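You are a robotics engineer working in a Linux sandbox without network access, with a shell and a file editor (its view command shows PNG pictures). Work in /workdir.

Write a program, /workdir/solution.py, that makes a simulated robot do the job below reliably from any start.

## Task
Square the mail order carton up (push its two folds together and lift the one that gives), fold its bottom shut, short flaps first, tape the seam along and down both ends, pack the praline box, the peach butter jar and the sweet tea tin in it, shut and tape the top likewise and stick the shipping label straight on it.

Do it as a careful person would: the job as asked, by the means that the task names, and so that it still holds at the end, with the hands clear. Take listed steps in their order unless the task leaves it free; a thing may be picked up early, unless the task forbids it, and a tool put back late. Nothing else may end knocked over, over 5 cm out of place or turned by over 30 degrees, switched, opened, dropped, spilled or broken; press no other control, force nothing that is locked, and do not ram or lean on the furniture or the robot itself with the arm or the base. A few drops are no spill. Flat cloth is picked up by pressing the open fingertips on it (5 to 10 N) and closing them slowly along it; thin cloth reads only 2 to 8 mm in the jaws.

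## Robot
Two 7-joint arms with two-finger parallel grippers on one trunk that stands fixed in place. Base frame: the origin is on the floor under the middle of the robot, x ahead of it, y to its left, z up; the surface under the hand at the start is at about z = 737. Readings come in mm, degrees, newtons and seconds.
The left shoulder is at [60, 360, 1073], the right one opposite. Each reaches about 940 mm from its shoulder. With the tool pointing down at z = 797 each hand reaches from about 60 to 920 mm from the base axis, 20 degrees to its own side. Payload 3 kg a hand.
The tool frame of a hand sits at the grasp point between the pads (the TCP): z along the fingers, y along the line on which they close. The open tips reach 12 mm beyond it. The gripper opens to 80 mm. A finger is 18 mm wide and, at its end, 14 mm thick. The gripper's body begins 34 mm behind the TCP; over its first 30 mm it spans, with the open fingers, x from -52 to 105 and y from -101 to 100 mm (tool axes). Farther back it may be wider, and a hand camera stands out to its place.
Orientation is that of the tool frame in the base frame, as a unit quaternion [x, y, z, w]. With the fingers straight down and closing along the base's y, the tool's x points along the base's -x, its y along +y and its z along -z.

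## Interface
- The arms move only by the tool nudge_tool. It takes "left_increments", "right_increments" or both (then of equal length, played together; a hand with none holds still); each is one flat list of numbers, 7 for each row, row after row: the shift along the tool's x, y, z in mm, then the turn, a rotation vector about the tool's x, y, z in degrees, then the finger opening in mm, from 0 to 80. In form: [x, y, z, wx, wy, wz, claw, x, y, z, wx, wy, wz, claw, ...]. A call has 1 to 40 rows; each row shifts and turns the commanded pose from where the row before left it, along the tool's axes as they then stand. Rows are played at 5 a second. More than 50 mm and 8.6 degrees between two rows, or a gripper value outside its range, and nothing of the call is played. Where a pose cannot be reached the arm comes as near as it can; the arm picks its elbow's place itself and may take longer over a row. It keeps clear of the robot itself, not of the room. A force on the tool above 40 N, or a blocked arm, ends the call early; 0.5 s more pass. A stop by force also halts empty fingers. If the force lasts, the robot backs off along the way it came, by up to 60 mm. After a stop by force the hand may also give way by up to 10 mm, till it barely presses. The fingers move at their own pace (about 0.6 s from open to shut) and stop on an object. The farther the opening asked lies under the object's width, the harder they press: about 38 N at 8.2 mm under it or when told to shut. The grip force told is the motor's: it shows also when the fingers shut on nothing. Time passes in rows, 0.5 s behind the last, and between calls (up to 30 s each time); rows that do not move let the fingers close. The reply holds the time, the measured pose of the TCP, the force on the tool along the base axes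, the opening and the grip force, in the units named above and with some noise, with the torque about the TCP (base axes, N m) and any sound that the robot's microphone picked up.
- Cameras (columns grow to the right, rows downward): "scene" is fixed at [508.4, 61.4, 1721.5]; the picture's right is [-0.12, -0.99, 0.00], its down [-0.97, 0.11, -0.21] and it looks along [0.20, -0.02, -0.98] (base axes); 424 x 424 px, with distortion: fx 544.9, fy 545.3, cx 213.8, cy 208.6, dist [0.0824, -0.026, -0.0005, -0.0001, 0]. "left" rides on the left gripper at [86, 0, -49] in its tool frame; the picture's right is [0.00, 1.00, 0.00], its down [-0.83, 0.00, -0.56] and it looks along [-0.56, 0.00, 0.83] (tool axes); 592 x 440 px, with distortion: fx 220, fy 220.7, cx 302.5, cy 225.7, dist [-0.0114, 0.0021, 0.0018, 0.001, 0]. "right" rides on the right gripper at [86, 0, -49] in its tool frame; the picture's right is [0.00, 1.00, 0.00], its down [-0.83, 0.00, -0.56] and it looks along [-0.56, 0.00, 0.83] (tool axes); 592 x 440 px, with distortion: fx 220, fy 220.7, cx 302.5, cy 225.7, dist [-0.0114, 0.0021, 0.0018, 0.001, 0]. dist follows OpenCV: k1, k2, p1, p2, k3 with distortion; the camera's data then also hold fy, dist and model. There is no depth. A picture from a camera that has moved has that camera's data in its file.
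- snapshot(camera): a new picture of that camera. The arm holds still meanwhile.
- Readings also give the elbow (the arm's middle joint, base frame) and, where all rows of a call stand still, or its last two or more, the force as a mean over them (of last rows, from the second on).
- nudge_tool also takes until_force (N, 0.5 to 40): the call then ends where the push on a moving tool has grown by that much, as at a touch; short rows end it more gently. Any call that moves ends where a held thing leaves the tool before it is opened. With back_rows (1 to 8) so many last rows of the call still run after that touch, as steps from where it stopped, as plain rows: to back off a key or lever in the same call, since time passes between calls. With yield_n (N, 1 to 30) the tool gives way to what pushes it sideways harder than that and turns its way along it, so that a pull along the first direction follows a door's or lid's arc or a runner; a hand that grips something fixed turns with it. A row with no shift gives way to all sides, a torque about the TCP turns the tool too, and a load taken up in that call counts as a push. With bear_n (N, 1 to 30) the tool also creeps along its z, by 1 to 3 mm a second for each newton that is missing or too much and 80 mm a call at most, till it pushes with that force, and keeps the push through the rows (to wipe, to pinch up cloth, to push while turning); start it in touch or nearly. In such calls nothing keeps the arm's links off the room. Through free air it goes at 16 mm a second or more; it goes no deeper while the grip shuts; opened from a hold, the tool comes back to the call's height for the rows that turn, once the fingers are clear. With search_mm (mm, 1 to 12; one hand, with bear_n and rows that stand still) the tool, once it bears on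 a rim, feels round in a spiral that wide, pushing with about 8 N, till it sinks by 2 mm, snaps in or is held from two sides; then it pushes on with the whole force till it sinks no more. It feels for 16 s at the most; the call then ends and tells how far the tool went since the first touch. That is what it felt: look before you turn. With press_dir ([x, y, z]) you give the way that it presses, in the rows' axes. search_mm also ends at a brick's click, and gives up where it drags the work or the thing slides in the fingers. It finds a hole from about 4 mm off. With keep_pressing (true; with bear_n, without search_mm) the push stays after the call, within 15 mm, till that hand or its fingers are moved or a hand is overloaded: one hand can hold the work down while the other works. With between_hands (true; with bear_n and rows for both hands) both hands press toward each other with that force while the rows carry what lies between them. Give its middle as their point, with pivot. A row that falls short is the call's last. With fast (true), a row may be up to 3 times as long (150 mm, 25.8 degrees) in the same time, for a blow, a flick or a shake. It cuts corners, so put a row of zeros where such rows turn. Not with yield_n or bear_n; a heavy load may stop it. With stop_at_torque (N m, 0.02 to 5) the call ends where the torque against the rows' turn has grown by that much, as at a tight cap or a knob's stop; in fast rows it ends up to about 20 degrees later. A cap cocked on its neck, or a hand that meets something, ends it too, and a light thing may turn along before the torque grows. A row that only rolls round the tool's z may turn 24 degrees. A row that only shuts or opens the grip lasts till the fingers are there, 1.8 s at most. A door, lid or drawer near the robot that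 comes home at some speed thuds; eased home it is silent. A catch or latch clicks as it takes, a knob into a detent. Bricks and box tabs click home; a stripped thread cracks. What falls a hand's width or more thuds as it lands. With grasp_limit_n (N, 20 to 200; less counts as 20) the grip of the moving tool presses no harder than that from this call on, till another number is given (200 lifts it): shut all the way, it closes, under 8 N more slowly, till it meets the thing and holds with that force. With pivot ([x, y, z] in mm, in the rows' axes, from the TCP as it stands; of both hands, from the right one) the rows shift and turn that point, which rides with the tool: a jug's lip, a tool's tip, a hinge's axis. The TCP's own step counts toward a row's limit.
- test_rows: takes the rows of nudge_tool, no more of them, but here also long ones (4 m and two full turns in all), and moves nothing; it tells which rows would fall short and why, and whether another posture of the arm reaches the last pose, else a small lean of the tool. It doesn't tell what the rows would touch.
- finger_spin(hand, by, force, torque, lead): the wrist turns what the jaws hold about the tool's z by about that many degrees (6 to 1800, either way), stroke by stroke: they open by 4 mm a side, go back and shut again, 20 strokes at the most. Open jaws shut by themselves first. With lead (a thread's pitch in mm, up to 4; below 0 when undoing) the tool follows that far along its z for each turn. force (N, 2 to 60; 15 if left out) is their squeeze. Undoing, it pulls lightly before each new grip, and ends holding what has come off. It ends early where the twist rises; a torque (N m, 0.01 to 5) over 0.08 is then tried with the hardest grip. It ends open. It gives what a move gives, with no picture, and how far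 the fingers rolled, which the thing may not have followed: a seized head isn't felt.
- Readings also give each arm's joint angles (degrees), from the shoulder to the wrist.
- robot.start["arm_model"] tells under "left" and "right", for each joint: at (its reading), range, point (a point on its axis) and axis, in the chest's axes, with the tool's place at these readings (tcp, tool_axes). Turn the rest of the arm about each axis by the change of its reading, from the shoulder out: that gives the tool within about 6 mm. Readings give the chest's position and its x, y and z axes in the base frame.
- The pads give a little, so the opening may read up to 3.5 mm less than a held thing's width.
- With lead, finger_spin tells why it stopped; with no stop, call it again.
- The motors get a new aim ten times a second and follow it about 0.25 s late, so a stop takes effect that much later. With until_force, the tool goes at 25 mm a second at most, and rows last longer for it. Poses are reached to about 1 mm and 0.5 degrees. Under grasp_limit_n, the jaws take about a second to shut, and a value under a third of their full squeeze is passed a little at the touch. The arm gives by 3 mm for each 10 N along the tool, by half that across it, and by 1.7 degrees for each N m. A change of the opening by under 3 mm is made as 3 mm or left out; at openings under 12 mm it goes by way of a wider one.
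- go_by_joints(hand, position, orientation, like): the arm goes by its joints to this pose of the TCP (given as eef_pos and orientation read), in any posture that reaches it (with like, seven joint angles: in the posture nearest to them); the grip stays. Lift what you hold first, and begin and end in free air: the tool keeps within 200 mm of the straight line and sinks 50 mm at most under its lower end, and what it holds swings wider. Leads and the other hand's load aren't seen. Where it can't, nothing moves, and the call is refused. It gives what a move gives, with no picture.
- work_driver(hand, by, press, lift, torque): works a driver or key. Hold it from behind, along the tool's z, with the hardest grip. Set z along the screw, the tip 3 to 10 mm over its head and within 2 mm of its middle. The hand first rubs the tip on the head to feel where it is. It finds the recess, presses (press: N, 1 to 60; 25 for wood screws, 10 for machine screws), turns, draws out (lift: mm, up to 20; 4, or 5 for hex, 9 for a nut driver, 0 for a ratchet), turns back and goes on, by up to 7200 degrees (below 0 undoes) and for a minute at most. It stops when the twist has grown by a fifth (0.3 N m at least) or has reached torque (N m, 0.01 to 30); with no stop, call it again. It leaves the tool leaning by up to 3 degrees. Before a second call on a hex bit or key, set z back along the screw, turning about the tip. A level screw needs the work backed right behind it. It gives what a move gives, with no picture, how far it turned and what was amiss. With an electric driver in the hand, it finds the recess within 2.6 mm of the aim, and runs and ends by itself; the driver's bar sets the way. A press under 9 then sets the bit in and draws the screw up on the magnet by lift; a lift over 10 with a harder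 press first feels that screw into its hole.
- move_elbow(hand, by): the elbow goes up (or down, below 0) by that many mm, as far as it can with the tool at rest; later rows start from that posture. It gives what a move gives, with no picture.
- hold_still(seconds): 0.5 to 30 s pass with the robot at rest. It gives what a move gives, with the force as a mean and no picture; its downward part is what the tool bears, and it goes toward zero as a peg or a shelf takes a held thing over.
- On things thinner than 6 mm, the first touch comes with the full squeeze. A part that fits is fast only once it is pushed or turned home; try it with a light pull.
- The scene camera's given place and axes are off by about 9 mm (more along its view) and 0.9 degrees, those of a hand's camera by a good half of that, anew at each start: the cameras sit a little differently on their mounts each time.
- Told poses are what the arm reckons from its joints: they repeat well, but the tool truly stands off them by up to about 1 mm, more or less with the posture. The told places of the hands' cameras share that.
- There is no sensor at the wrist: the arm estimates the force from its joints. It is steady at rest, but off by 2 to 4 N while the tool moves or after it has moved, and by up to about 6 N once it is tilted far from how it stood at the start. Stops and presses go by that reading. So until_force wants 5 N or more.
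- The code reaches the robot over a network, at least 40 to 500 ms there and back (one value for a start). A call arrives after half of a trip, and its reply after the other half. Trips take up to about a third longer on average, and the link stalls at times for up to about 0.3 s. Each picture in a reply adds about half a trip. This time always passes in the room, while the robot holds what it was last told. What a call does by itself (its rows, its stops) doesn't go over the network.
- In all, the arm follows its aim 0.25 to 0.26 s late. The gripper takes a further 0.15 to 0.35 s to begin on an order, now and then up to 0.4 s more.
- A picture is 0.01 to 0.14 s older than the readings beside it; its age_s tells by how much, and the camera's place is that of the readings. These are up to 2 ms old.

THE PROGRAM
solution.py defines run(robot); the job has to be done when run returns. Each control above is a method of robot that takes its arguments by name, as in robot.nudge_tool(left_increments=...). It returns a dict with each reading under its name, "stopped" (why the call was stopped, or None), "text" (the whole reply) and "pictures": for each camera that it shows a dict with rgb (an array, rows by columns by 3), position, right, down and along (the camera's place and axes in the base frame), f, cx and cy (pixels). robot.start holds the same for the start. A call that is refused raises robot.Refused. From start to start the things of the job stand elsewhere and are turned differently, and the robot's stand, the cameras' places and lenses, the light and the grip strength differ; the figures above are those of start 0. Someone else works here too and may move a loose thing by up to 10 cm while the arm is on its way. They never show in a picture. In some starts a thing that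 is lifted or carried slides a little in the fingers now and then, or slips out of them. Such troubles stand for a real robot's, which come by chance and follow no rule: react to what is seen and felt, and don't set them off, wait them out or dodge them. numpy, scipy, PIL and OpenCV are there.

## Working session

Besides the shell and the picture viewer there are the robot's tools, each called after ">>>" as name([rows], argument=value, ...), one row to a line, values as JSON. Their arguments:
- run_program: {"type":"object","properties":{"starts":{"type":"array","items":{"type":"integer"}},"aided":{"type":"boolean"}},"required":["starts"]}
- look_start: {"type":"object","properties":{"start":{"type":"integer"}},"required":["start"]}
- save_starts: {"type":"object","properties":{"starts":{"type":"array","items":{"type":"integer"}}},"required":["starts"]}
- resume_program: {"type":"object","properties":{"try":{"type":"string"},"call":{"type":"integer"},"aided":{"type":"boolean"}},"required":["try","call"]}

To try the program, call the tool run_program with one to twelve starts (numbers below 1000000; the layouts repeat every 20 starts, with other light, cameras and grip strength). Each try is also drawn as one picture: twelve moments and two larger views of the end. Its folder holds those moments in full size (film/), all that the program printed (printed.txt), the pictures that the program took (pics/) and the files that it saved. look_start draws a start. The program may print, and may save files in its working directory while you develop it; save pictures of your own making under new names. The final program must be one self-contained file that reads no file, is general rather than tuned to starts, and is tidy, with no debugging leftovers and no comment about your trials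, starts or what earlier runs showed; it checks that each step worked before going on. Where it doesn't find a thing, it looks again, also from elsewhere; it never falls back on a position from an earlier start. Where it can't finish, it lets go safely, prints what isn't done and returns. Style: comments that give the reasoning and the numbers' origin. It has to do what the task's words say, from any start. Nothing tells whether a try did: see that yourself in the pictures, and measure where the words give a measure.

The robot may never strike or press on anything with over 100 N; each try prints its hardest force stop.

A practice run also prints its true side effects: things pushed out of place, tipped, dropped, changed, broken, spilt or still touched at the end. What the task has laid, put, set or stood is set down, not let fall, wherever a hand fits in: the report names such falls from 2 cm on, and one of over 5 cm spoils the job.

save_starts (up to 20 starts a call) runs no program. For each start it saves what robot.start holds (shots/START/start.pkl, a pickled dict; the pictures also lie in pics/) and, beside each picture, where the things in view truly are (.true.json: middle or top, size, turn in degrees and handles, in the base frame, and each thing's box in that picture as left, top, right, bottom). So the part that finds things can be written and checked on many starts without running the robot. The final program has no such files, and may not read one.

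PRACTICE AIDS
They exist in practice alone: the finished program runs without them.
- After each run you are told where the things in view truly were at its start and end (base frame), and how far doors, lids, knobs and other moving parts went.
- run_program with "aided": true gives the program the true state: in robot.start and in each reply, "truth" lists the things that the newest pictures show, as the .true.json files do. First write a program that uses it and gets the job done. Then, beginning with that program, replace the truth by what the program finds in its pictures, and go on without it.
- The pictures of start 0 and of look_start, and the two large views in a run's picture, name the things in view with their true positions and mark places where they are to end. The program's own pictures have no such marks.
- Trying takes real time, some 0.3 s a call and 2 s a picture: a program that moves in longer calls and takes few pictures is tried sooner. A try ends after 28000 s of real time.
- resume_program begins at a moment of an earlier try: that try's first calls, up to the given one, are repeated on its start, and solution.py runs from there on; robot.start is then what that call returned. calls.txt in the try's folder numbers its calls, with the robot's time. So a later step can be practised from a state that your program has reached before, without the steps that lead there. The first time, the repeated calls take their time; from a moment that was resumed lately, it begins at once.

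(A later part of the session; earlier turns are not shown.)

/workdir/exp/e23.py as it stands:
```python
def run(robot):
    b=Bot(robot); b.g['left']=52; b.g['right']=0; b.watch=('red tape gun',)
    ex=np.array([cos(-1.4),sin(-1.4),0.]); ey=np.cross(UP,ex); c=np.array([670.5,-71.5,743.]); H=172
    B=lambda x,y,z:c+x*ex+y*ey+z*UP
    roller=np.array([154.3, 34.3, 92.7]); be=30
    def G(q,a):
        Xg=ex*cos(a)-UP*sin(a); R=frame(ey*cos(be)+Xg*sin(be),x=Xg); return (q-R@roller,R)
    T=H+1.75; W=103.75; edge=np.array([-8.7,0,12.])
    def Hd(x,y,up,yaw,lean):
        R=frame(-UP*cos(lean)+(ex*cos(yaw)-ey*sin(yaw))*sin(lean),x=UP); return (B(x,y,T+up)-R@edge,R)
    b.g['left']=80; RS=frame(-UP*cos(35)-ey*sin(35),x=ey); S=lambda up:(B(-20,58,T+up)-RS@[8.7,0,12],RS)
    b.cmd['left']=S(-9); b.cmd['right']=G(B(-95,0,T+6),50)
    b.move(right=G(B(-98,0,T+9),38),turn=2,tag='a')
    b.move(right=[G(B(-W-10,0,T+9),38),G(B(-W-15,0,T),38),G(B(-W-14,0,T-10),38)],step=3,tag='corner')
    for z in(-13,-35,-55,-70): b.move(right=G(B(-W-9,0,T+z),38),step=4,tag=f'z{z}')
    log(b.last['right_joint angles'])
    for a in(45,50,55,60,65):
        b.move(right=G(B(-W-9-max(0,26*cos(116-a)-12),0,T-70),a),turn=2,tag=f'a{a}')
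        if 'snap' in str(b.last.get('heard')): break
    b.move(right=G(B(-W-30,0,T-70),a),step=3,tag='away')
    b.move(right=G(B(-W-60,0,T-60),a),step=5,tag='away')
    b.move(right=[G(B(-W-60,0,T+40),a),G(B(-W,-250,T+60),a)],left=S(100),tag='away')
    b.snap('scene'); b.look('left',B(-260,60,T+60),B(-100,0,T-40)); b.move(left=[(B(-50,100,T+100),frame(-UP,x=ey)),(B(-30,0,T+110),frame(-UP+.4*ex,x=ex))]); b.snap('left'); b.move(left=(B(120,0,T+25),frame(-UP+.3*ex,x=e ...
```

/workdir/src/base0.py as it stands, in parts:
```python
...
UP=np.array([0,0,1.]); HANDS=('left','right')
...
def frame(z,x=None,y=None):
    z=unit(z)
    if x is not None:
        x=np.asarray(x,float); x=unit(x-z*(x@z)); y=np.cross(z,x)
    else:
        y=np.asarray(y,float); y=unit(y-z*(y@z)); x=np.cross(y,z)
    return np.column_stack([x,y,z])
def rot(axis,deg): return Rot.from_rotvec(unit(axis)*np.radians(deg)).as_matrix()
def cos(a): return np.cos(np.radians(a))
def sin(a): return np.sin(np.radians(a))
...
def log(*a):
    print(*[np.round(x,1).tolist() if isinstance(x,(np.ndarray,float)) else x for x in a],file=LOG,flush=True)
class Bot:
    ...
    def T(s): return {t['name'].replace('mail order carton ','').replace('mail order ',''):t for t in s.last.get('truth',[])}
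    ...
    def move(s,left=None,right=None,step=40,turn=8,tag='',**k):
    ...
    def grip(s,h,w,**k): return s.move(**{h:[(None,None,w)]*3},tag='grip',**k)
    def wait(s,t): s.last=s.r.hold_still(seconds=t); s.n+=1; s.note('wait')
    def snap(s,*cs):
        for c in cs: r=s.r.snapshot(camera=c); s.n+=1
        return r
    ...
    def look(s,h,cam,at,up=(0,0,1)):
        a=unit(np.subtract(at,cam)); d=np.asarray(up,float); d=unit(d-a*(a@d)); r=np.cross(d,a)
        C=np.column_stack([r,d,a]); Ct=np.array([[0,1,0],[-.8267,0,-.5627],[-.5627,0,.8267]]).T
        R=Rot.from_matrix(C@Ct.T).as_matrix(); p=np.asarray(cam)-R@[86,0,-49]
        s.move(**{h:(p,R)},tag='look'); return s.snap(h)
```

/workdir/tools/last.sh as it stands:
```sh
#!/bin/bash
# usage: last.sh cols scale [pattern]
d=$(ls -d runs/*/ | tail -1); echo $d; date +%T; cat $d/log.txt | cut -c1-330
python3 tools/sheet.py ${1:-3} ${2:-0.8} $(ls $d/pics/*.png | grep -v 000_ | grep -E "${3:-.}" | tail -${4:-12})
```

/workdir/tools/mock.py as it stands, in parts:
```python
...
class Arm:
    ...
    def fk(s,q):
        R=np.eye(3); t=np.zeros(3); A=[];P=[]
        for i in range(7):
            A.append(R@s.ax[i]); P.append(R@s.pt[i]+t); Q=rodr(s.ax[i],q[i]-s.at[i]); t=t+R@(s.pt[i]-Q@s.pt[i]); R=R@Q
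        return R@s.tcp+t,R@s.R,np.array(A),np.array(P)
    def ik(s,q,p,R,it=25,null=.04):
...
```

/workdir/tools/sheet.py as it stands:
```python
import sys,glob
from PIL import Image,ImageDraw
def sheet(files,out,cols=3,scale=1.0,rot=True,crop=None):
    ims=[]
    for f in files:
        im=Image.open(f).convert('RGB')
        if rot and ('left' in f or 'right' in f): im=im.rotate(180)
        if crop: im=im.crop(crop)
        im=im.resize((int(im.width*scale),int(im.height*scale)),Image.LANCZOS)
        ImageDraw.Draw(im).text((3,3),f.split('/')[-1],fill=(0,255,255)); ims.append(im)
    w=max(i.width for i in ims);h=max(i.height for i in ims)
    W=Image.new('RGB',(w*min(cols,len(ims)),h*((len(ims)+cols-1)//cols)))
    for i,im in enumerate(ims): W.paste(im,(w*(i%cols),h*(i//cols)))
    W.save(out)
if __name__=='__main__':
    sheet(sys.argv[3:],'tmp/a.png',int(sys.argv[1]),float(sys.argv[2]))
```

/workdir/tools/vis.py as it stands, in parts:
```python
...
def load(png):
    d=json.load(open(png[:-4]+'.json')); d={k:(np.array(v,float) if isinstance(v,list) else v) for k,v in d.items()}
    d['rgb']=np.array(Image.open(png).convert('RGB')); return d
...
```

View /workdir/tmp/a.png

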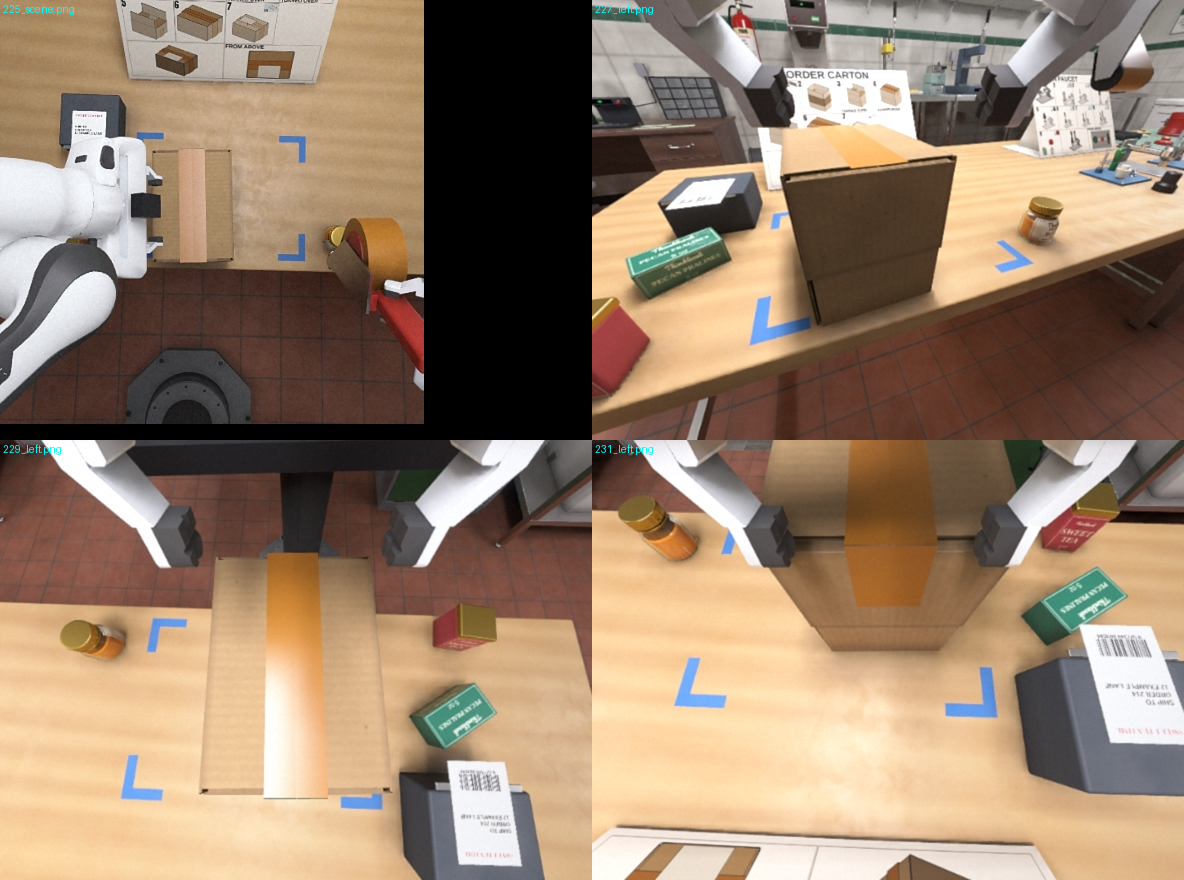

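```bash
cd /workdir && python -c "
import pickle
for n in ('025','027','029'):
  for g,r in pickle.load(open(f'runs/{n}_start1/hist.pkl','rb'))[-16 if n=='025' else 0:][:16]: print(n,g,r['right_contact_force'],r['right_ft_torque'],r['right_grip_width'],r['right_grip_force'],r.get('heard'))"
```

```text
025  [-2.8, -3.5, 3.0] [0.64, 0.17, -0.09] 60.2 0.2 None
025 grip [-2.5, -0.9, 0.7] [0.52, 0.27, -0.07] 22.1 21.8 None
025 press [-0.8, -1.9, 1.8] [0.57, 0.3, -0.13] 22.1 21.7 None
025  [-1.1, -1.5, -5.4] [0.26, 0.28, -0.07] 22.1 21.8 None
025  [-1.5, -1.0, -4.9] [0.22, 0.31, -0.17] 22.1 22.5 None
025  [-0.8, -3.0, -5.7] [0.54, 0.12, -0.27] 22.1 21.4 None
025  [-0.5, -2.8, -3.0] [0.31, 0.34, -0.22] 22.1 21.6 None
025  [2.6, -2.4, -5.2] [0.67, -0.22, -0.25] 22.1 22.1 None
025 press [5.2, -1.3, -6.7] [0.8, -0.46, -0.39] 22.1 21.5 None
025 z-40 [2.7, -3.7, -7.1] [0.68, -0.44, -0.43] 22.1 22.5 rip
025 z-20 [2.5, -3.4, -6.3] [0.55, -0.5, -0.56] 22.1 22.2 None
025 z0 [0.3, -3.4, -4.5] [0.53, 0.12, -0.35] 22.1 22.5 rip
025 corner [0.3, -4.1, -5.7] [0.58, 0.1, -0.07] 22.1 22.4 None
025 x80 [1.5, -2.8, 3.0] [0.5, 0.06, 0.04] 22.1 21.6 rip
025 x50 [2.3, -3.4, 5.1] [0.55, -0.08, 0.01] 22.1 22.0 rip
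025 x20 [1.9, -3.1, 6.0] [0.44, 0.02, -0.18] 22.1 22.2 rip
027 hold [-1.9, -4.6, 7.6] [0.36, 0.03, -0.36] 22.1 22.2 None
027 x [0.2, -2.0, 2.3] [0.82, -0.34, 0.07] 22.4 21.7 rip, rip
027 x [-0.6, -3.3, 0.4] [0.53, -0.2, 0.05] 22.4 22.5 rip, rip, rip
027 corner [-5.2, -2.2, -1.7] [0.31, 0.8, -0.15] 22.1 22.7 rip
027 z-25 [-3.4, -2.5, -5.1] [0.62, 0.54, -0.13] 22.1 21.9 None
027 z-55 [-3.5, -3.6, -3.1] [0.75, 0.0, -0.33] 22.1 22.2 snap, rip, snap, rip, snap
029 a [-0.6, -2.5, -2.4] [0.61, -0.04, -0.12] 22.1 22.3 None
029 corner [-2.1, -3.5, -4.4] [0.46, 0.39, -0.27] 22.1 21.6 None
029 z-13 [-5.2, -1.8, -5.2] [0.5, 0.73, -0.2] 22.1 21.9 None
029 z-35 [-3.0, -2.1, -3.9] [0.47, 0.71, -0.08] 22.1 21.8 None
029 z-55 [-3.6, -4.0, -5.0] [0.59, 0.54, -0.08] 22.4 21.8 None
029 z-70 [-3.3, -3.4, -5.4] [0.58, 0.63, -0.12] 22.4 22.6 None
029 a45 [-4.0, -4.0, -5.8] [0.66, 0.1, -0.33] 22.4 21.7 None
029 a50 [-13.6, -2.9, -0.9] [0.73, 0.49, -0.22] 22.4 22.6 None
029 a55 [-20.1, -1.7, 6.4] [0.67, 0.52, -0.28] 23.7 21.9 None
029 a60 [-18.8, -3.5, 11.3] [0.51, 0.82, -0.18] 25.0 22.0 None
029 a65 [-22.1, -3.7, 19.2] [0.68, 0.65, -0.39] 25.6 21.8 None
029 away [-1.6, -3.2, -3.4] [0.62, 0.33, -0.16] 23.7 22.4 None
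029 away [0.4, -2.5, -4.3] [0.42, 0.38, -0.19] 22.1 22.3 None
029 away [-0.3, -3.7, -5.8] [0.54, 0.33, -0.25] 22.1 21.7 snap
029 look [-1.9, -3.3, -5.7] [0.6, 0.07, -0.37] 22.1 22.5 None
029  [-0.3, -4.3, -5.3] [0.5, 0.2, -0.09] 22.1 22.0 None
```

```bash
cd /workdir && grep -l grasp_limit runs/*/solution.py; python -c "
import pickle,glob
for f in sorted(glob.glob('runs/*/hist.pkl')):
  H=pickle.load(open(f,'rb')); print(f[5:16],max(r['left_grip_force'] for g,r in H),max(r['right_grip_force'] for g,r in H),end=' | ')
st=pickle.load(open('shots/1/start.pkl','rb')); print(st.keys()); print(st['text'][:1500])"
```

```text
004_start1/ 18.1 0.6 | 005_start1/ 17.7 0.6 | 006_start1/ 17.9 0.5 | 007_start1/ 0.3 22.9 | 008_start1/ 0.9 22.7 | 009_start1/ 0.2 22.8 | 010_start1/ 17.5 0.4 | 011_start3/ 19.8 22.3 | 012_start1/ 0.5 0.6 | 013_start1/ 22.2 0.4 | 014_start1/ 22.5 0.7 | 015_start1/ 22.5 0.4 | 016_start1/ 22.6 0.5 | 017_start1/ 22.3 15.9 | 018_start1/ 22.6 15.8 | 019_start1/ 22.3 15.8 | 020_start1/ 16.2 15.8 | 021_start1/ 17.2 16.0 | 022_start1/ 17.7 22.4 | 023_start1/ 17.8 22.2 | 024_start1/ 17.2 0.1 | 025_start1/ 1.5 22.5 | 026_start1/ 0.2 22.3 | 027_start1/ 0.2 22.7 | 028_start1/ 0.1 22.3 | 029_start1/ 0.2 22.6 | dict_keys(['stopped', 'text', 'time_s', 'left_eef_pos', 'left_orientation', 'left_contact_force', 'left_ft_torque', 'left_grip_width', 'left_grip_force', 'left_joint angles', 'left_elbow', 'right_eef_pos', 'right_orientation', 'right_contact_force', 'right_ft_torque', 'right_grip_width', 'right_grip_force', 'right_joint angles', 'right_elbow', 'chest position', 'chest axes', 'pictures', 'arm_model'])
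time_s: 0.0
left_eef_pos: [615.4, 207.0, 1072.0]
left_orientation: [0.001, 1.0, 0.0, 0.0]
left_contact_force: [0.0, 0.0, 0.0]
left_ft_torque: [0.0, 0.0, 0.0]
left_grip_width: 80.0
left_grip_force: 0.1
left_joint angles: [11.0, 4.8, 4.5, 112.3, -0.5, 62.9, 15.7]
left_elbow: [165.9, 333.2, 1380.8]
right_eef_pos: [477.9, -192.0, 1073.2]
right_orientation: [0.0, 1.0, 0.0, -0.001]
right_contact_force: [0.0, 0.0, 0.0]
right_ft_torque: [0.0, 0.0, 0.0]
right_grip_width: 80.0
right_grip_force: 0.1
right_joint angles: [13.3, -16.8, 8.2, 136.4, 2.7, 60.3, 19.8]
right_elbow: [44.0, -352.1, 1399.0]
chest position: [-0.0, 0.1, 1073.0]
chest axes: [[1.0, -0.0005, 0.0], [0.0005, 1.0, 0.0], [0.0, 0.0, 1.0]]
```

```bash
cd /workdir && python - <<'E'
s=open('exp/e23.py').read()
a=s.index("    b.cmd['left']=S(-9)")
s=s[:a]+"""    b.cmd['left']=S(-9); b.cmd['right']=G(B(-W-14,0,T-10),38)
    def note(tag): log(b.n,tag,b.last['right_contact_force'],b.last['right_ft_torque'][1],b.last['right_grip_width'],b.last['right_grip_force'],b.T()['red tape gun']['centre'],b.last['right_joint angles'][4:],b.last.get('heard') or '')
    b.note=note
    b.grip('right',0,grasp_limit_n=150); b.cmd['right']=G(B(-W-14,0,T-10),38)
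    b.grip('right',0,grasp_limit_n=200); b.cmd['right']=G(B(-W-14,0,T-10),38)
    b.move(right=G(B(-W-15,0,T-22),30),step=4,turn=3,tag='free')
    for d in(12,10,8,6,4): b.move(right=G(B(-W-d,0,T-22),30),step=4,tag=f'd{d}')
    for z in(-30,-40,-50): b.move(right=G(B(-W-4,0,T+z),30),step=4,tag=f'z{z}')
    for a in(38,45,50,55,60,65):
        b.move(right=G(B(-W-9-max(0,26*cos(116-a)-12),0,T-50),a),turn=2,tag=f'a{a}')
        if 'snap' in str(b.last.get('heard')): break
    b.move(right=G(B(-W-30,0,T-50),a),step=3,tag='away')
    b.move(right=G(B(-W-60,0,T-50),a),step=5,tag='away')
    b.move(right=G(B(-W-60,0,T+40),a),tag='up')
    b.move(right=[G(B(-W,-250,T+60),a)],left=S(100),tag='away')
    b.look('left',B(-260,60,T+60),B(-100,0,T-40))
"""
open('exp/e24.py','w').write(s)
E
cat src/base0.py exp/e24.py > solution.py; python tools/mock.py 029_start1 161; cut -c1-150 tmp/log.txt | head -12 | tail -5
```

```text
mock done 31
8 d4 [0, 0, 0] 0 0.0 0 [474.0, -66.0, 1033.0] [139.0, 61.0, -200.0] 
9 z-30 [0, 0, 0] 0 0.0 0 [474.0, -66.0, 1033.0] [141.0, 62.0, -200.0] 
10 z-40 [0, 0, 0] 0 0.0 0 [474.0, -66.0, 1033.0] [142.0, 64.0, -201.0] 
11 z-50 [0, 0, 0] 0 0.0 0 [474.0, -66.0, 1033.0] [144.0, 66.0, -201.0] 
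12 a38 [0, 0, 0] 0 0.0 0 [474.0, -66.0, 1033.0] [135.0, 63.0, -189.0] 
```

>>> resume_program(try="029_start1", call=161, aided=true)

```text
start 1: the program ran to its end; ended at 352 s after 20 calls; force stops 0; side effects: mo gun is still touched; picture: runs/030_start1/film.png
truly, at the start (base frame, mm): mail order carton middle [709.0, -55.0, 744.0], turned -94.0 degrees; praline box middle [729.0, 164.0, 763.0], turned -61.0 degrees; mail order carton inside top [665.0, -52.0, 816.0], turned -94.0 degrees; peach butter jar middle [605.0, -369.0, 776.0], turned -84.0 degrees; sweet tea tin middle [617.0, 191.0, 776.0], turned -99.0 degrees; shipping label middle [832.0, 143.0, 818.0], turned -94.0 degrees; mail order carton back bottom flap middle [615.0, -189.0, 753.0], turned to 0.0 degrees (shut 90.0, open 0.0); mail order carton front bottom flap middle [623.0, -50.0, 744.0], turned to 0.0 degrees (shut 90.0, open 0.0); mail order carton back wall middle [701.0, -195.0, 753.0], turned to 178.0 degrees (shut 90.0, open 0.0); label feeder middle [863.0, 141.0, 780.0], turned -94.0 degrees; mail order carton left bottom flap middle [629.0, -20.0, 751.0], turned to 0.0 degrees (shut 90.0, open 0.0); mail order carton left wall middle [711.0, -25.0, 751.0], turned to 2.0 degrees (shut 90.0, open 0.0); mail order carton left top flap middle [794.0, -30.0, 751.0], turned to 0.0 degrees (shut 90.0, open 0.0); mail order carton back top flap middle [787.0, -200.0, 753.0], turned to 0.0 degrees (shut 90.0, open 0.0)
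truly, at the end (base frame, mm): mail order carton middle [668.0, -140.0, 864.0], turned -1.0 degrees; praline box middle [729.0, 164.0, 763.0], turned -61.0 degrees; mail order carton inside top [670.0, -68.0, 909.0], turned -1.0 degrees; peach butter jar middle [605.0, -369.0, 776.0], turned -84.0 degrees; sweet tea tin middle [603.0, 195.0, 776.0], turned -100.0 degrees; shipping label middle [832.0, 143.0, 818.0], turned -94.0 degrees; red tape gun middle [509.0, -317.0, 1116.0], turned -2.0 degrees; mail order carton left bottom flap middle [604.0, -67.0, 911.0], turned to 90.0 degrees (shut 90.0, open 0.0); mail order carton left wall middle [568.0, -66.0, 864.0], turned to 89.8 degrees (shut 90.0, open 0.0); mail order carton back bottom flap middle [671.0, -32.0, 915.0], turned to 90.3 degrees (shut 90.0, open 0.0); mail order carton front bottom flap middle [669.0, -104.0, 915.0], turned to 90.3 degrees (shut 90.0, open 0.0); mail order carton left top flap middle [568.0, -66.0, 782.0], turned to -0.0 degrees (shut 90.0, open 0.0); mail order carton back wall middle [672.0, 3.0, 864.0], turned to 90.2 degrees (shut 90.0, open 0.0); mail order carton right bottom flap middle [736.0, -70.0, 911.0], turned to 90.0 degrees (shut 90.0, open 0.0); mail order carton back top flap middle [672.0, 3.0, 778.0], turned to 0.6 degrees (shut 90.0, open 0.0); mail order carton right wall middle [772.0, -71.0, 864.0], turned to 89.8 degrees (shut 90.0, open 0.0)
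truly, parts that move: mail order carton back bottom flap turns from 90 (shut) to 0 (open) degrees: 0 at the start, 0 to 90.3 on the way, 90.3 at the end; mail order carton front bottom flap turns from 90 (shut) to 0 (open) degrees: 0 at the start, 0 to 90.3 on the way, 90.3 at the end; mail order carton back wall turns from 90 (shut) to 0 (open) degrees: 178 at the start, 90.2 to 178 on the way, 90.2 at the end; mail order carton left bottom flap turns from 90 (shut) to 0 (open) degrees: 0 at the start, 0 to 90 on the way, 90 at the end; mail order carton left wall turns from 90 (shut) to 0 (open) degrees: 2 at the start, 2 to 89.8 on the way, 89.8 at the end; mail order carton left top flap turns from 90 (shut) to 0 (open) degrees: 0 at the start, 0 to 0 on the way, -0 at the end; mail order carton back top flap turns from 90 (shut) to 0 (open) degrees: 0 at the start, -0.1 to 0.6 on the way, 0.6 at the end; mail order carton right bottom flap turns from 90 (shut) to 0 (open) degrees: 90 at the start, 90 to 90 on the way, 90 at the end
```

```bash
cd /workdir && tools/last.sh 1 1 . 1
```

```text
runs/030_start1/
23:25:13
1 grip [-1.6, -3.1, -4.4] 0.4 22.1 22.1 [473.0, -65.0, 1033.0] [128.9, 56.9, -184.8] 
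2 grip [-1.5, -2.8, -4.8] 0.4 22.1 21.9 [473.0, -65.0, 1033.0] [128.9, 56.9, -184.8] 
3 free [0.6, -3.7, -4.1] 0.5 22.1 22.1 [455.0, -65.0, 1009.0] [140.2, 60.8, -199.7] 
4 d12 [-2.6, -3.3, -8.5] 0.3 22.1 22.2 [458.0, -65.0, 1008.0] [139.7, 60.8, -199.9] 
5 d10 [-5.1, -3.8, -6.4] 0.4 22.1 21.8 [460.0, -65.0, 1008.0] [139.2, 60.6, -199.4] 
6 d8 [-7.0, -3.9, -5.9] 0.6 22.4 21.9 [462.0, -65.0, 1007.0] [139.0, 60.6, -199.8] rip
7 d6 [-5.8, -2.9, -6.1] 0.5 22.4 21.9 [463.0, -64.0, 1006.0] [138.7, 60.6, -199.9] 
8 d4 [-6.8, -4.3, -5.4] 0.6 23.0 21.8 [466.0, -65.0, 1006.0] [138.1, 60.7, -199.9] 
9 z-30 [-6.1, -3.5, -4.4] 0.6 23.0 22.0 [466.0, -65.0, 998.0] [138.9, 61.0, -202.0] 
10 z-40 [-4.9, -4.4, -4.5] 0.8 23.0 21.9 [466.0, -65.0, 987.0] [140.1, 61.2, -204.8] rip
11 z-50 [-5.3, -4.6, -4.5] 0.7 23.0 21.9 [466.0, -65.0, 977.0] [140.6, 61.4, -207.5] 
12 a38 [-1.8, -3.5, -7.3] 0.3 22.7 22.0 [478.0, -66.0, 991.0] [132.8, 58.2, -194.5] 
13 a45 [-2.9, -3.1, -6.8] 0.2 22.7 22.2 [495.0, -66.0, 1000.0] [124.3, 55.7, -183.7] 
14 a50 [-5.2, -4.1, -5.2] 0.4 22.7 21.9 [506.0, -67.0, 1005.0] [117.9, 54.8, -175.9] snap
15 away [0.6, -4.6, -5.2] 0.3 22.7 22.3 [485.0, -66.0, 1005.0] [120.1, 56.1, -174.6] 
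16 away [-0.5, -2.8, -5.5] 0.3 22.7 22.5 [455.0, -65.0, 1005.0] [122.7, 57.3, -172.3] 
17 up [-0.4, -2.9, -8.1] 0.2 22.4 22.0 [456.0, -65.0, 1096.0] [111.1, 58.5, -154.7] 
18 away [-1.8, -2.0, -4.0] 0.3 22.4 21.3 [509.0, -317.0, 1116.0] [75.6, 82.3, -165.0] 
19 look [-0.9, -4.1, -7.5] 0.2 22.4 22.5 [509.0, -317.0, 1116.0] [75.7, 82.2, -165.1] 
```

View /workdir/tmp/a.png

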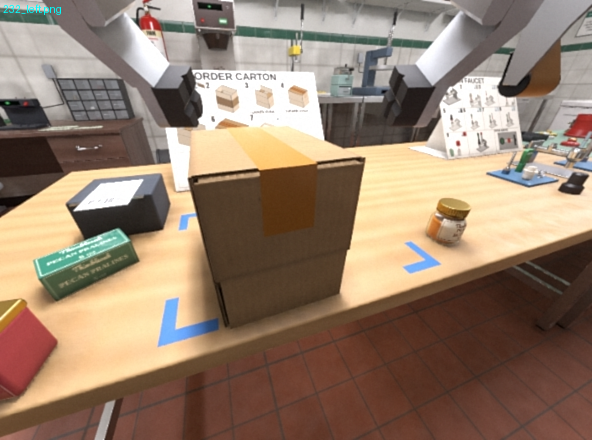

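```bash
cd /workdir && cat > tools/ikx.py <<'E'
import sys; sys.path.insert(0,'/workdir/tools')
from mock import *
exec(open('/workdir/src/base0.py').read().split('LOG=')[0])
def path(h,q,poses,names=None):
    q=np.radians(q); A=ARM[h]; p,R=A.fk(q)[:2]
    for k,(P,Q) in enumerate(poses):
        rv=Rot.from_matrix(R.T@Q).as_rotvec(); n=int(max(np.linalg.norm(P-p)/30,np.linalg.norm(rv)/.1))+1; worst=0; mm=999
        for i in range(1,n+1):
            q,e,a=A.ik(q,p+(P-p)*i/n,R@Rot.from_rotvec(rv*i/n).as_matrix()); worst=max(worst,e,a); mm=min(mm,np.degrees(np.minimum(q-A.lo,A.hi-q)).min())
        p,R=P,Q; print('  ',names[k] if names else k,np.int_(np.degrees(q)).tolist(),'margin %.0f'%mm,'FAIL %.0f'%worst if worst>2 else '')
    return np.degrees(q)
Q0=[11,5,4,112,0,63,16]
ex,ey=np.eye(3)[:2]
E
cat > tmp/p.py <<'E'
exec(open('tools/ikx.py').read())
for c,H in(((650,-70,737),105),((730,-150,737),174),((680,30,737),105)):
  B=lambda x,y,z:np.array(c)+[x,y,z]
  be=10; print(c,H)
  def G(x,z,a):
    Xg=ex*cos(a)-UP*sin(a); Yg=ex*sin(a)+UP*cos(a); R=frame(ey*cos(be)+Xg*sin(be),x=-Xg); return (B(x,0,H+z)-179.5*Xg+33.5*Yg,R)
  path('right',Q0,[(np.array([710,-450,770.]),frame(-UP+.17*ex,x=-ex)),(np.array([650,-400,1050.]),frame(-UP+.17*ex,x=-ex)),G(140,20,75),G(116,-50,75),G(0,12,70),G(-104,12,50),G(-116,-10,15),G(-116,-50,10),G(-116,-50,55)])
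c=np.array([690,-70,737.])
print('flip')
def FL(t,lean,z): return (c+[0,86,z],rot(ey,t)@frame(-ey*cos(lean)-UP*sin(lean),x=-UP))
for sg in(1,-1): path('left',Q0,[FL(0,45,120),FL(0,0,200),FL(90*sg,0,200),FL(180*sg,0,200),FL(180*sg,-25,70)])
E
python tmp/p.py
```

```text
(650, -70, 737) 105
   0 [-7, 42, 0, 108, 3, 20, -11] margin 53 
   1 [-3, 3, 0, 119, 1, 46, -4] margin 54 
   2 [-1, 41, 14, 81, 79, 69, 44] margin 57 
   3 [-1, 43, 14, 87, 82, 68, 36] margin 55 
   4 [-3, 17, 16, 119, 91, 68, 23] margin 55 
   5 [0, -3, 17, 150, 106, 71, -8] margin 24 
   6 [3, 9, 15, 160, 117, 80, -67] margin 13 
   7 [3, 23, 12, 156, 115, 83, -81] margin 15 
   8 [3, 6, 12, 148, 106, 71, -11] margin 18 
(730, -150, 737) 174
   0 [-7, 42, 0, 108, 3, 20, -11] margin 53 
   1 [-3, 3, 0, 119, 1, 46, -4] margin 54 
   2 [-5, 56, 14, 47, 70, 79, 62] margin 42 
   3 [-6, 52, 13, 63, 73, 77, 51] margin 44 
   4 [-10, 22, 14, 103, 81, 76, 36] margin 53 
   5 [-10, -2, 13, 138, 91, 78, 3] margin 35 
   6 [-8, 1, 11, 154, 100, 82, -51] margin 19 
   7 [-8, 12, 10, 152, 100, 83, -65] margin 20 
   8 [-6, 4, 9, 138, 91, 77, 2] margin 22 
(680, 30, 737) 105
   0 [-7, 42, 0, 108, 3, 20, -11] margin 53 
   1 [-3, 3, 0, 119, 1, 46, -4] margin 54 
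   2 [6, 53, 18, 62, 75, 61, 52] margin 45 
   3 [6, 54, 17, 70, 80, 60, 43] margin 45 
   4 [2, 27, 21, 106, 93, 58, 26] margin 51 
   5 [5, 7, 24, 137, 114, 61, -9] margin 37 
   6 [11, 17, 20, 148, 129, 72, -67] margin 26 
   7 [13, 28, 18, 145, 128, 76, -79] margin 27 
   8 [10, 15, 18, 135, 114, 62, -10] margin 29 
flip
   0 [-1, 45, 29, 97, 42, 33, -107] margin 53 
   1 [-21, 55, 45, 96, 72, 56, -139] margin 44 
   2 [-9, 48, 28, 95, 84, 66, -50] margin 44 
   3 [-1, 45, 19, 95, 90, 71, 38] margin 51 
   4 [10, 51, 9, 90, 81, 54, 43] margin 47 
   0 [-1, 45, 29, 97, 42, 33, -107] margin 53 
   1 [-21, 55, 45, 96, 72, 56, -139] margin 44 
   2 [-39, 85, 75, 100, 25, 33, -208] margin 0 
   3 [-44, 99, 92, 105, -54, 28, -209] margin 0 FAIL 112
   4 [-42, 99, 82, 96, -62, 34, -209] margin 0 FAIL 108
```

```bash
cd /workdir && tail -1 runs/030_start1/calls.txt; cat > exp/e25.py <<'E'
def run(robot):
    b=Bot(robot); b.g['right']=0
    ex=np.array([cos(-1.4),sin(-1.4),0.]); ey=np.cross(UP,ex); c=np.array([670,-68.5,743.])
    B=lambda x,y,z:c+x*ex+y*ey+z*UP
    X=np.array([cos(6),sin(6),0]); gp=np.array([702.4,-464.1,775.1]); RG=frame(-UP*cos(30)+X*sin(30),x=X)
    b.move(right=[(gp+200*UP,RG),(gp+20*UP,RG)],left=(B(-80,180,280),frame(-UP,x=ey)),turn=6)
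    b.move(right=(gp,RG),step=3); b.grip('right',80)
    b.move(right=[(gp+150*UP,RG),(B(-80,-180,280),frame(-UP,x=-ey))])
    def FL(s,y,z,lean,t=0,x=0):
        R=rot(ex,s*lean)@rot(ey,t)@frame(-s*ey,x=-UP); e=np.array([-8.7*cos(t),0,12])
        return (B(x,s*(73.4+y),z+8.7*cos(t)**2)-R@e,R,80) if t in(0,180) else (B(x,s*(73.4+y),z)-12*R[:,2],R,80)
    def both(f,*L): return dict(left=[f(1,*a) for a in L],right=[f(-1,*a) for a in L])
    b.move(**both(FL,(30,220,45),(12,111,45)))
    b.move(**both(FL,(-5,111,45)),step=3,tag='squeeze')
    b.move(**both(FL,(-5,130,45),(-5,150,30),(-5,170,15),(-5,190,0)),turn=5,step=10,tag='lift')
    b.move(**both(FL,(-5,190,0,90)),tag='roll'); b.snap('scene')
    b.move(**both(FL,(-5,190,0,180,20)),tag='roll'); c=B(20,0,0)
    b.move(**both(FL,(-5,160,12,180),(-5,130,25,180),(-5,75,25,180)),turn=5,step=15,tag='lower')
    b.move(**both(FL,(-5,62.5,25,180)),step=3,tag='set')
    b.move(**both(FL,(10,62.5,25,180)),step=3,tag='let')
    b.move(**both(FL,(30,150,25,180),(50,260,60,180)))
    b.move(**both(lambda s,x:(B(0,s*170,260),frame(-UP,x=x*[1,s,1]),30),(-ex,),(ey,)))
    b.snap('scene')
    if 'MOCK' not in globals():
        I=b.T()['inside']; log(I); c[:2]=I['top'][:2]; ex=np.array([cos(I['yaw']),sin(I['yaw']),0]); ex*=np.sign(ex[0]); ey=np.cross(UP,ex)
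    for k,t in b.T().items():
        if 'top flap' in k: log(k,t['centre'],t['pivot'])
    H=103
    def SP(s,a,up=0):
        R=frame(-UP*cos(15)-s*ey*sin(15),x=s*ey); r=58
        return (B(0,s*(71.7+r*sin(a)-1.75*cos(a)),H+r*cos(a)+1.75*sin(a)+up)-R@[8.7,0,12],R,30)
    b.move(**both(SP,(-8,40),(-8,)),step=20)
    for a0,a1 in((-8,50),(50,95),(95,115)): b.move(**both(SP,*[(a,) for a in np.linspace(a0,a1,7)[1:]]),tag=f's{a1}')
    b.wait(3); b.move(**both(SP,(90,),(70,),(50,)),step=10,tag='off')
    RS=frame(-UP*cos(20)-ey*sin(20),x=ey); S=lambda up:(B(0,76,H+2+up)-RS@[8.7,0,12],RS,80)
    RW=frame(-UP*cos(20)+ey*sin(20),x=-ey)
    def SS(s,a,up=0):
        r=58; return (B(s*(102+r*sin(a)-1.75*cos(a)),0,H-3.5+r*cos(a)+1.75*sin(a)+up)-RW@[8.7,0,12]-14*s*ex,RW,0)
    b.move(left=[S(30),S(5)],step=10); b.move(left=S(-7),step=3,tag='hold')
    for s in(1,-1):
        b.move(right=[SS(s,-8,40),SS(s,-8)],step=20)
        for a0,a1 in((-8,50),(50,95),(95,115)): b.move(right=[SS(s,a) for a in np.linspace(a0,a1,7)[1:]],tag=f's{a1}')
        b.wait(3); b.move(right=[SS(s,a) for a in(90,60,30,-8)],tag='off')
    b.move(left=[S(130),(B(-100,250,300),None)],right=(B(-100,-250,300),None)); b.snap('scene')
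E
cat src/base0.py exp/e25.py > solution.py; python - <<'E'
import pickle
H=pickle.load(open('runs/029_start1/hist.pkl','rb')); H[-4][1]['time_s']=0; pickle.dump([(g,dict(r,time_s=0)) for g,r in H if g=='look'],open('runs/030_start1/hist.pkl','wb'))
E
python tools/mock.py 030_start1 181
```

```text
181 352.1 s snapshot
mock done 79
```

>>> resume_program(try="030_start1", call=181, aided=true)

```text
start 1: the program crashed; ended at 384 s after 11 calls; force stops 1, the hardest at 40 N; side effects: mo carton back is still touched; picture: runs/031_start1/film.png
truly, at the start (base frame, mm): mail order carton middle [709.0, -55.0, 744.0], turned -94.0 degrees; praline box middle [729.0, 164.0, 763.0], turned -61.0 degrees; mail order carton inside top [665.0, -52.0, 816.0], turned -94.0 degrees; peach butter jar middle [605.0, -369.0, 776.0], turned -84.0 degrees; sweet tea tin middle [617.0, 191.0, 776.0], turned -99.0 degrees; shipping label middle [832.0, 143.0, 818.0], turned -94.0 degrees; mail order carton back bottom flap middle [615.0, -189.0, 753.0], turned to 0.0 degrees (shut 90.0, open 0.0); mail order carton front bottom flap middle [623.0, -50.0, 744.0], turned to 0.0 degrees (shut 90.0, open 0.0); mail order carton back wall middle [701.0, -195.0, 753.0], turned to 178.0 degrees (shut 90.0, open 0.0); label feeder middle [863.0, 141.0, 780.0], turned -94.0 degrees; mail order carton left bottom flap middle [629.0, -20.0, 751.0], turned to 0.0 degrees (shut 90.0, open 0.0); mail order carton left wall middle [711.0, -25.0, 751.0], turned to 2.0 degrees (shut 90.0, open 0.0); mail order carton left top flap middle [794.0, -30.0, 751.0], turned to 0.0 degrees (shut 90.0, open 0.0); mail order carton back top flap middle [787.0, -200.0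, 753.0], turned to 0.0 degrees (shut 90.0, open 0.0)
truly, at the end (base frame, mm): mail order carton middle [687.0, -140.0, 795.0], turned 179.0 degrees; praline box middle [729.0, 164.0, 763.0], turned -61.0 degrees; mail order carton inside top [689.0, -68.0, 750.0], turned 179.0 degrees; peach butter jar middle [605.0, -369.0, 776.0], turned -84.0 degrees; sweet tea tin middle [603.0, 195.0, 776.0], turned -100.0 degrees; shipping label middle [832.0, 143.0, 818.0], turned -94.0 degrees; mail order carton back wall middle [690.0, 4.0, 795.0], turned to 90.3 degrees (shut 90.0, open 0.0); mail order carton front top flap middle [687.0, -139.0, 881.0], turned to 1.4 degrees (shut 90.0, open 0.0); mail order carton back top flap middle [690.0, 3.0, 881.0], turned to 1.4 degrees (shut 90.0, open 0.0); mail order carton back bottom flap middle [689.0, -32.0, 745.0], turned to 90.3 degrees (shut 90.0, open 0.0); mail order carton front bottom flap middle [688.0, -104.0, 744.0], turned to 90.2 degrees (shut 90.0, open 0.0); mail order carton left wall middle [791.0, -71.0, 795.0], turned to 89.7 degrees (shut 90.0, open 0.0); mail order carton left top flap middle [791.0, -71.0, 877.0], turned to 0.0 degrees (shut 90.0, open 0.0); mail order carton left bottom flap middle [755.0, -70.0, 748.0], turned to 89.9 degrees (shut 90.0, open 0.0); mail order carton right bottom flap middle [623.0, -66.0, 748.0], turned to 89.9 degrees (shut 90.0, open 0.0); mail order carton right top flap middle [587.0, -66.0, 877.0], turned to 0.6 degrees (shut 90.0, open 0.0)
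truly, parts that move: mail order carton back bottom flap turns from 90 (shut) to 0 (open) degrees: 0 at the start, 0 to 90.3 on the way, 90.3 at the end; mail order carton front bottom flap turns from 90 (shut) to 0 (open) degrees: 0 at the start, 0 to 90.3 on the way, 90.2 at the end; mail order carton back wall turns from 90 (shut) to 0 (open) degrees: 178 at the start, 90.2 to 178 on the way, 90.3 at the end; mail order carton left bottom flap turns from 90 (shut) to 0 (open) degrees: 0 at the start, 0 to 90 on the way, 89.9 at the end; mail order carton left wall turns from 90 (shut) to 0 (open) degrees: 2 at the start, 2 to 89.8 on the way, 89.7 at the end; mail order carton left top flap turns from 90 (shut) to 0 (open) degrees: 0 at the start, 0 to 0 on the way, 0 at the end; mail order carton back top flap turns from 90 (shut) to 0 (open) degrees: 0 at the start, -0.1 to 1.4 on the way, 1.4 at the end; mail order carton right bottom flap turns from 90 (shut) to 0 (open) degrees: 90 at the start, 89.9 to 90 on the way, 89.9 at the end
Traceback (most recent call last):
  File "solution.py", line 100, in run
    b.move(**both(FL,(-5,160,12,180),(-5,130,25,180),(-5,75,25,180)),turn=5,step=15,tag='lower')
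    ~~~~~~^^^^^^^^^^^^^^^^^^^^^^^^^^^^^^^^^^^^^^^^^^^^^^^^^^^^^^^^^^^^^^^^^^^^^^^^^^^^^^^^^^^^^^
  File "solution.py", line 62, in move
    if s.last['stopped'] and 'until_force' not in k: raise RuntimeError(s.last['stopped'])
                                                     ^^^^^^^^^^^^^^^^^^^^^^^^^^^^^^^^^^^^^
RuntimeError: stopped in row 10 (left hand): the force on the tool passed its limit at 40 N (the readings are from after the stop); the commanded pose is now the measured one
```

```bash
cd /workdir && tools/last.sh 3 1 . 3 | sed "s/wall 90.90 b.[90? ]*.//; s/ w80.0//g"
```

```text
runs/031_start1/
23:31:08
#1  t357.6 l: e[-0.0,0.2,0.4] F[0,0,0] r: e[0.2,-0.6,0.3] F[0,-1,-5] w22.1  t[-0 ? ? 1] ton [668,-140,864] y-1 t90 
#2  t359.7 l: e[-0.2,-0.0,0.4] F[0,0,0] r: e[0.2,-1.6,2.4] F[-1,-2,1] w22.1  t[-0 ? ? 1] ton [668,-140,864] y-1 t90 
#3 grip t361.8 l: e[-0.2,0.1,0.4] F[0,0,0] r: e[0.2,-0.9,0.8] F[-1,-1,0] w79.7  t[-0 ? ? 1] ton [668,-140,864] y-1 t90 
#4  t365.9 l: e[-0.1,-0.0,0.3] F[0,2,1] r: e[1.0,-0.1,-0.1] F[2,-3,0] w79.7  t[-0 ? ? 1] ton [668,-140,864] y-1 t90 
#5  t369.2 l: e[-0.6,1.0,-0.4] F[-2,0,2] r: e[-0.2,-0.1,0.6] F[-1,-3,-1] w79.7  t[-0 ? ? 1] ton [668,-140,864] y-1 t90 
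#6 squeeze t371.1 l: e[0.9,5.3,-0.0] F[-1,11,0] r: e[2.0,-5.1,1.3] F[-2,-12,0] w79.7  t[-0 ? ? 1] ton [668,-140,864] y-1 t90 
#7 lift t374.2 l: e[1.4,4.9,-0.4] F[-4,9,0] r: e[1.1,-5.4,0.3] F[-1,-12,-4] w79.7  t[-0 ? ? 0] ton [669,-140,885] y-2 t90 
#8 roll t377.4 l: e[1.4,4.8,0.5] F[-4,10,2] r: e[0.8,-5.7,0.1] F[0,-14,-6] w79.7  t[-0 ? ? 0] ton [626,-139,930] y-4 t90 
#10 roll t380.8 l: e[0.6,4.9,-0.4] F[-5,9,-1] r: e[0.5,-5.8,-0.3] F[-1,-11,-3] w79.7  t[-0 ? 1 0] ton [685,-140,976] y179 t91 
#11 lower t383.7 l: e[2.0,6.1,10.7] F[-4,2,2] r: e[3.0,-4.8,11.6] F[0,-2,-1] w79.7  t[0 ? 1 1] ton [687,-140,795] y179 t90 {'stopped': 'row 10 (left hand): the force on the to'}
```

```bash
cd /workdir && ls runs/031_start1/film; python tools/sheet.py 4 0.9 $(ls runs/031_start1/film/* | tail -8)
```

```text
00_318s.png
01_318s.png
02_336s.png
03_336s.png
04_358s.png
05_358s.png
06_377s.png
07_377s.png
08_378s.png
09_378s.png
10_384s.png
11_384s.png
```

View /workdir/tmp/a.png

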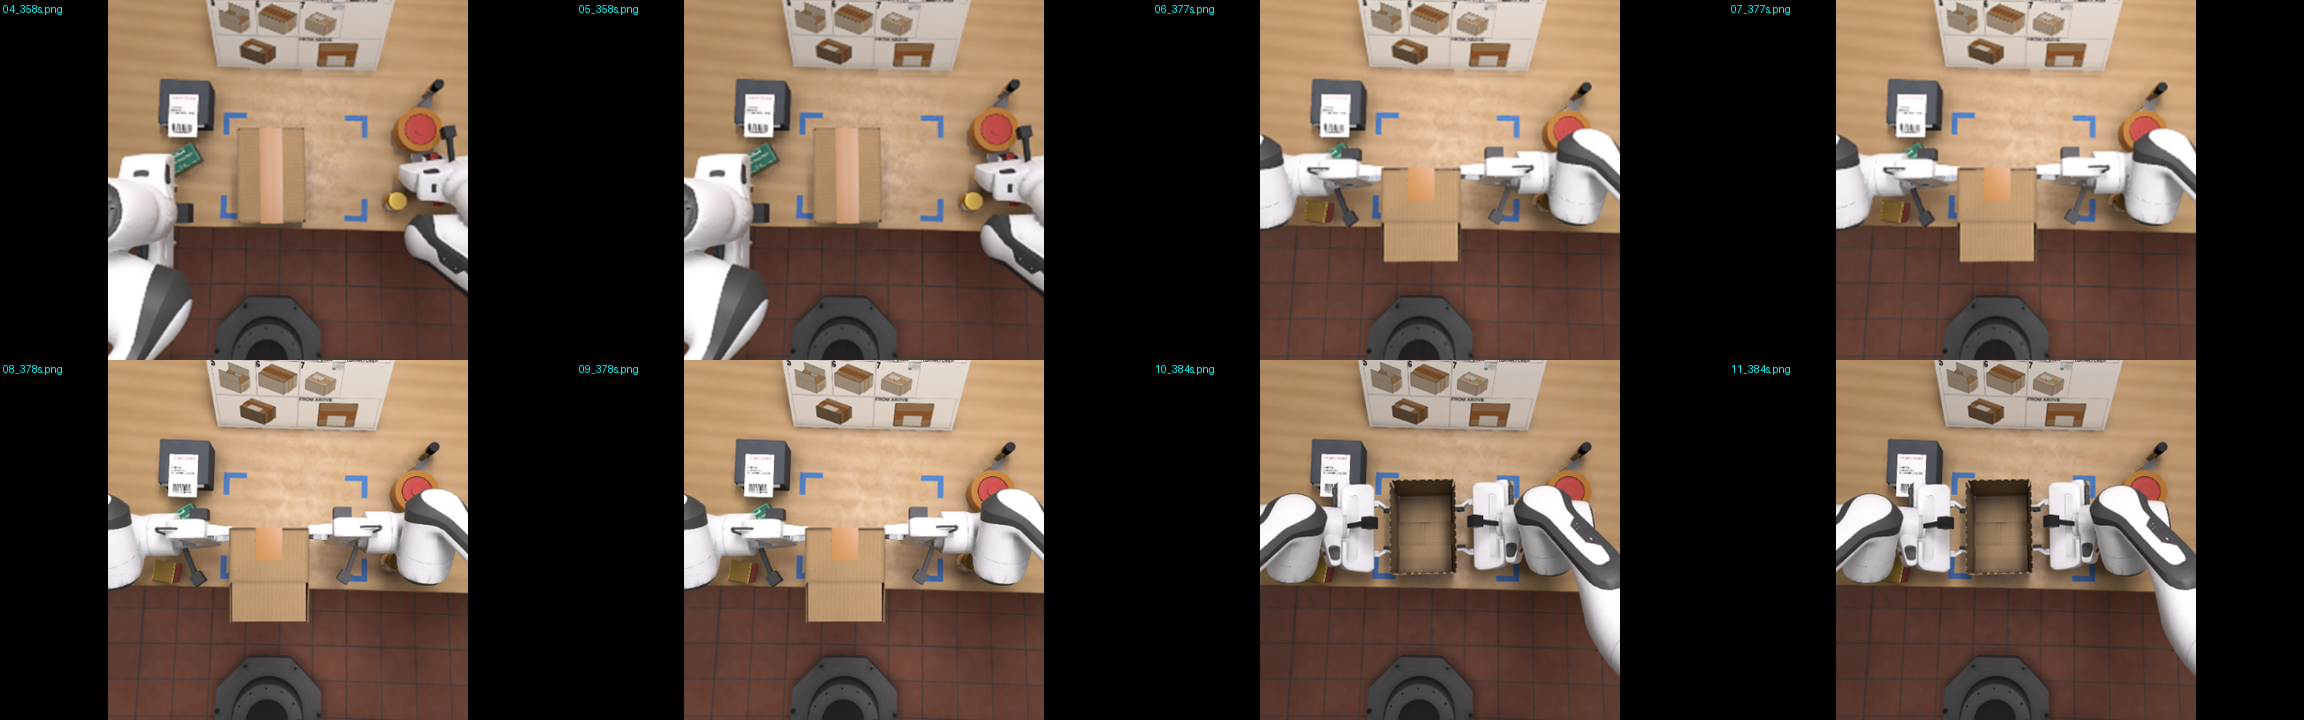

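```bash
cd /workdir && python - <<'E'
s=open('exp/e25.py').read()
a=s.index("    X=np.array([cos(6)"); e=s.index("    def FL")
s=s[:a]+s[e:]
a=s.index("    b.move(**both(FL,(30,220"); e=s.index("    b.move(**both(FL,(-5,190,0,90))")
s=s[:a]+"""    b.g['right']=80; b.cmd={h:FL(s,-5,111,45)[:2] for h,s in zip(HANDS,(1,-1))}
    b.move(**both(FL,(-5,140,45)),step=6,tag='lift'); b.wait(1)
    for z,l in((140,37),(140,30),(170,30),(170,20),(170,10),(170,0),(190,0)): b.move(**both(FL,(-5,z,l)),turn=2,step=6,tag=f'z{z} l{l}')
"""+s[e:]
s=s.replace("b.move(**both(FL,(-5,160,12,180),(-5,130,25,180),(-5,75,25,180)),turn=5,step=15,tag='lower')","for z,l in((160,0),(160,12),(160,25),(110,25),(75,25)): b.move(**both(FL,(-5,z,l,180)),turn=2,step=6,tag=f'z{z} l{l}')")
open('exp/e26.py','w').write(s)
E
cat src/base0.py exp/e26.py > solution.py; python tools/mock.py 031_start1 187
```

```text
mock done 79
```

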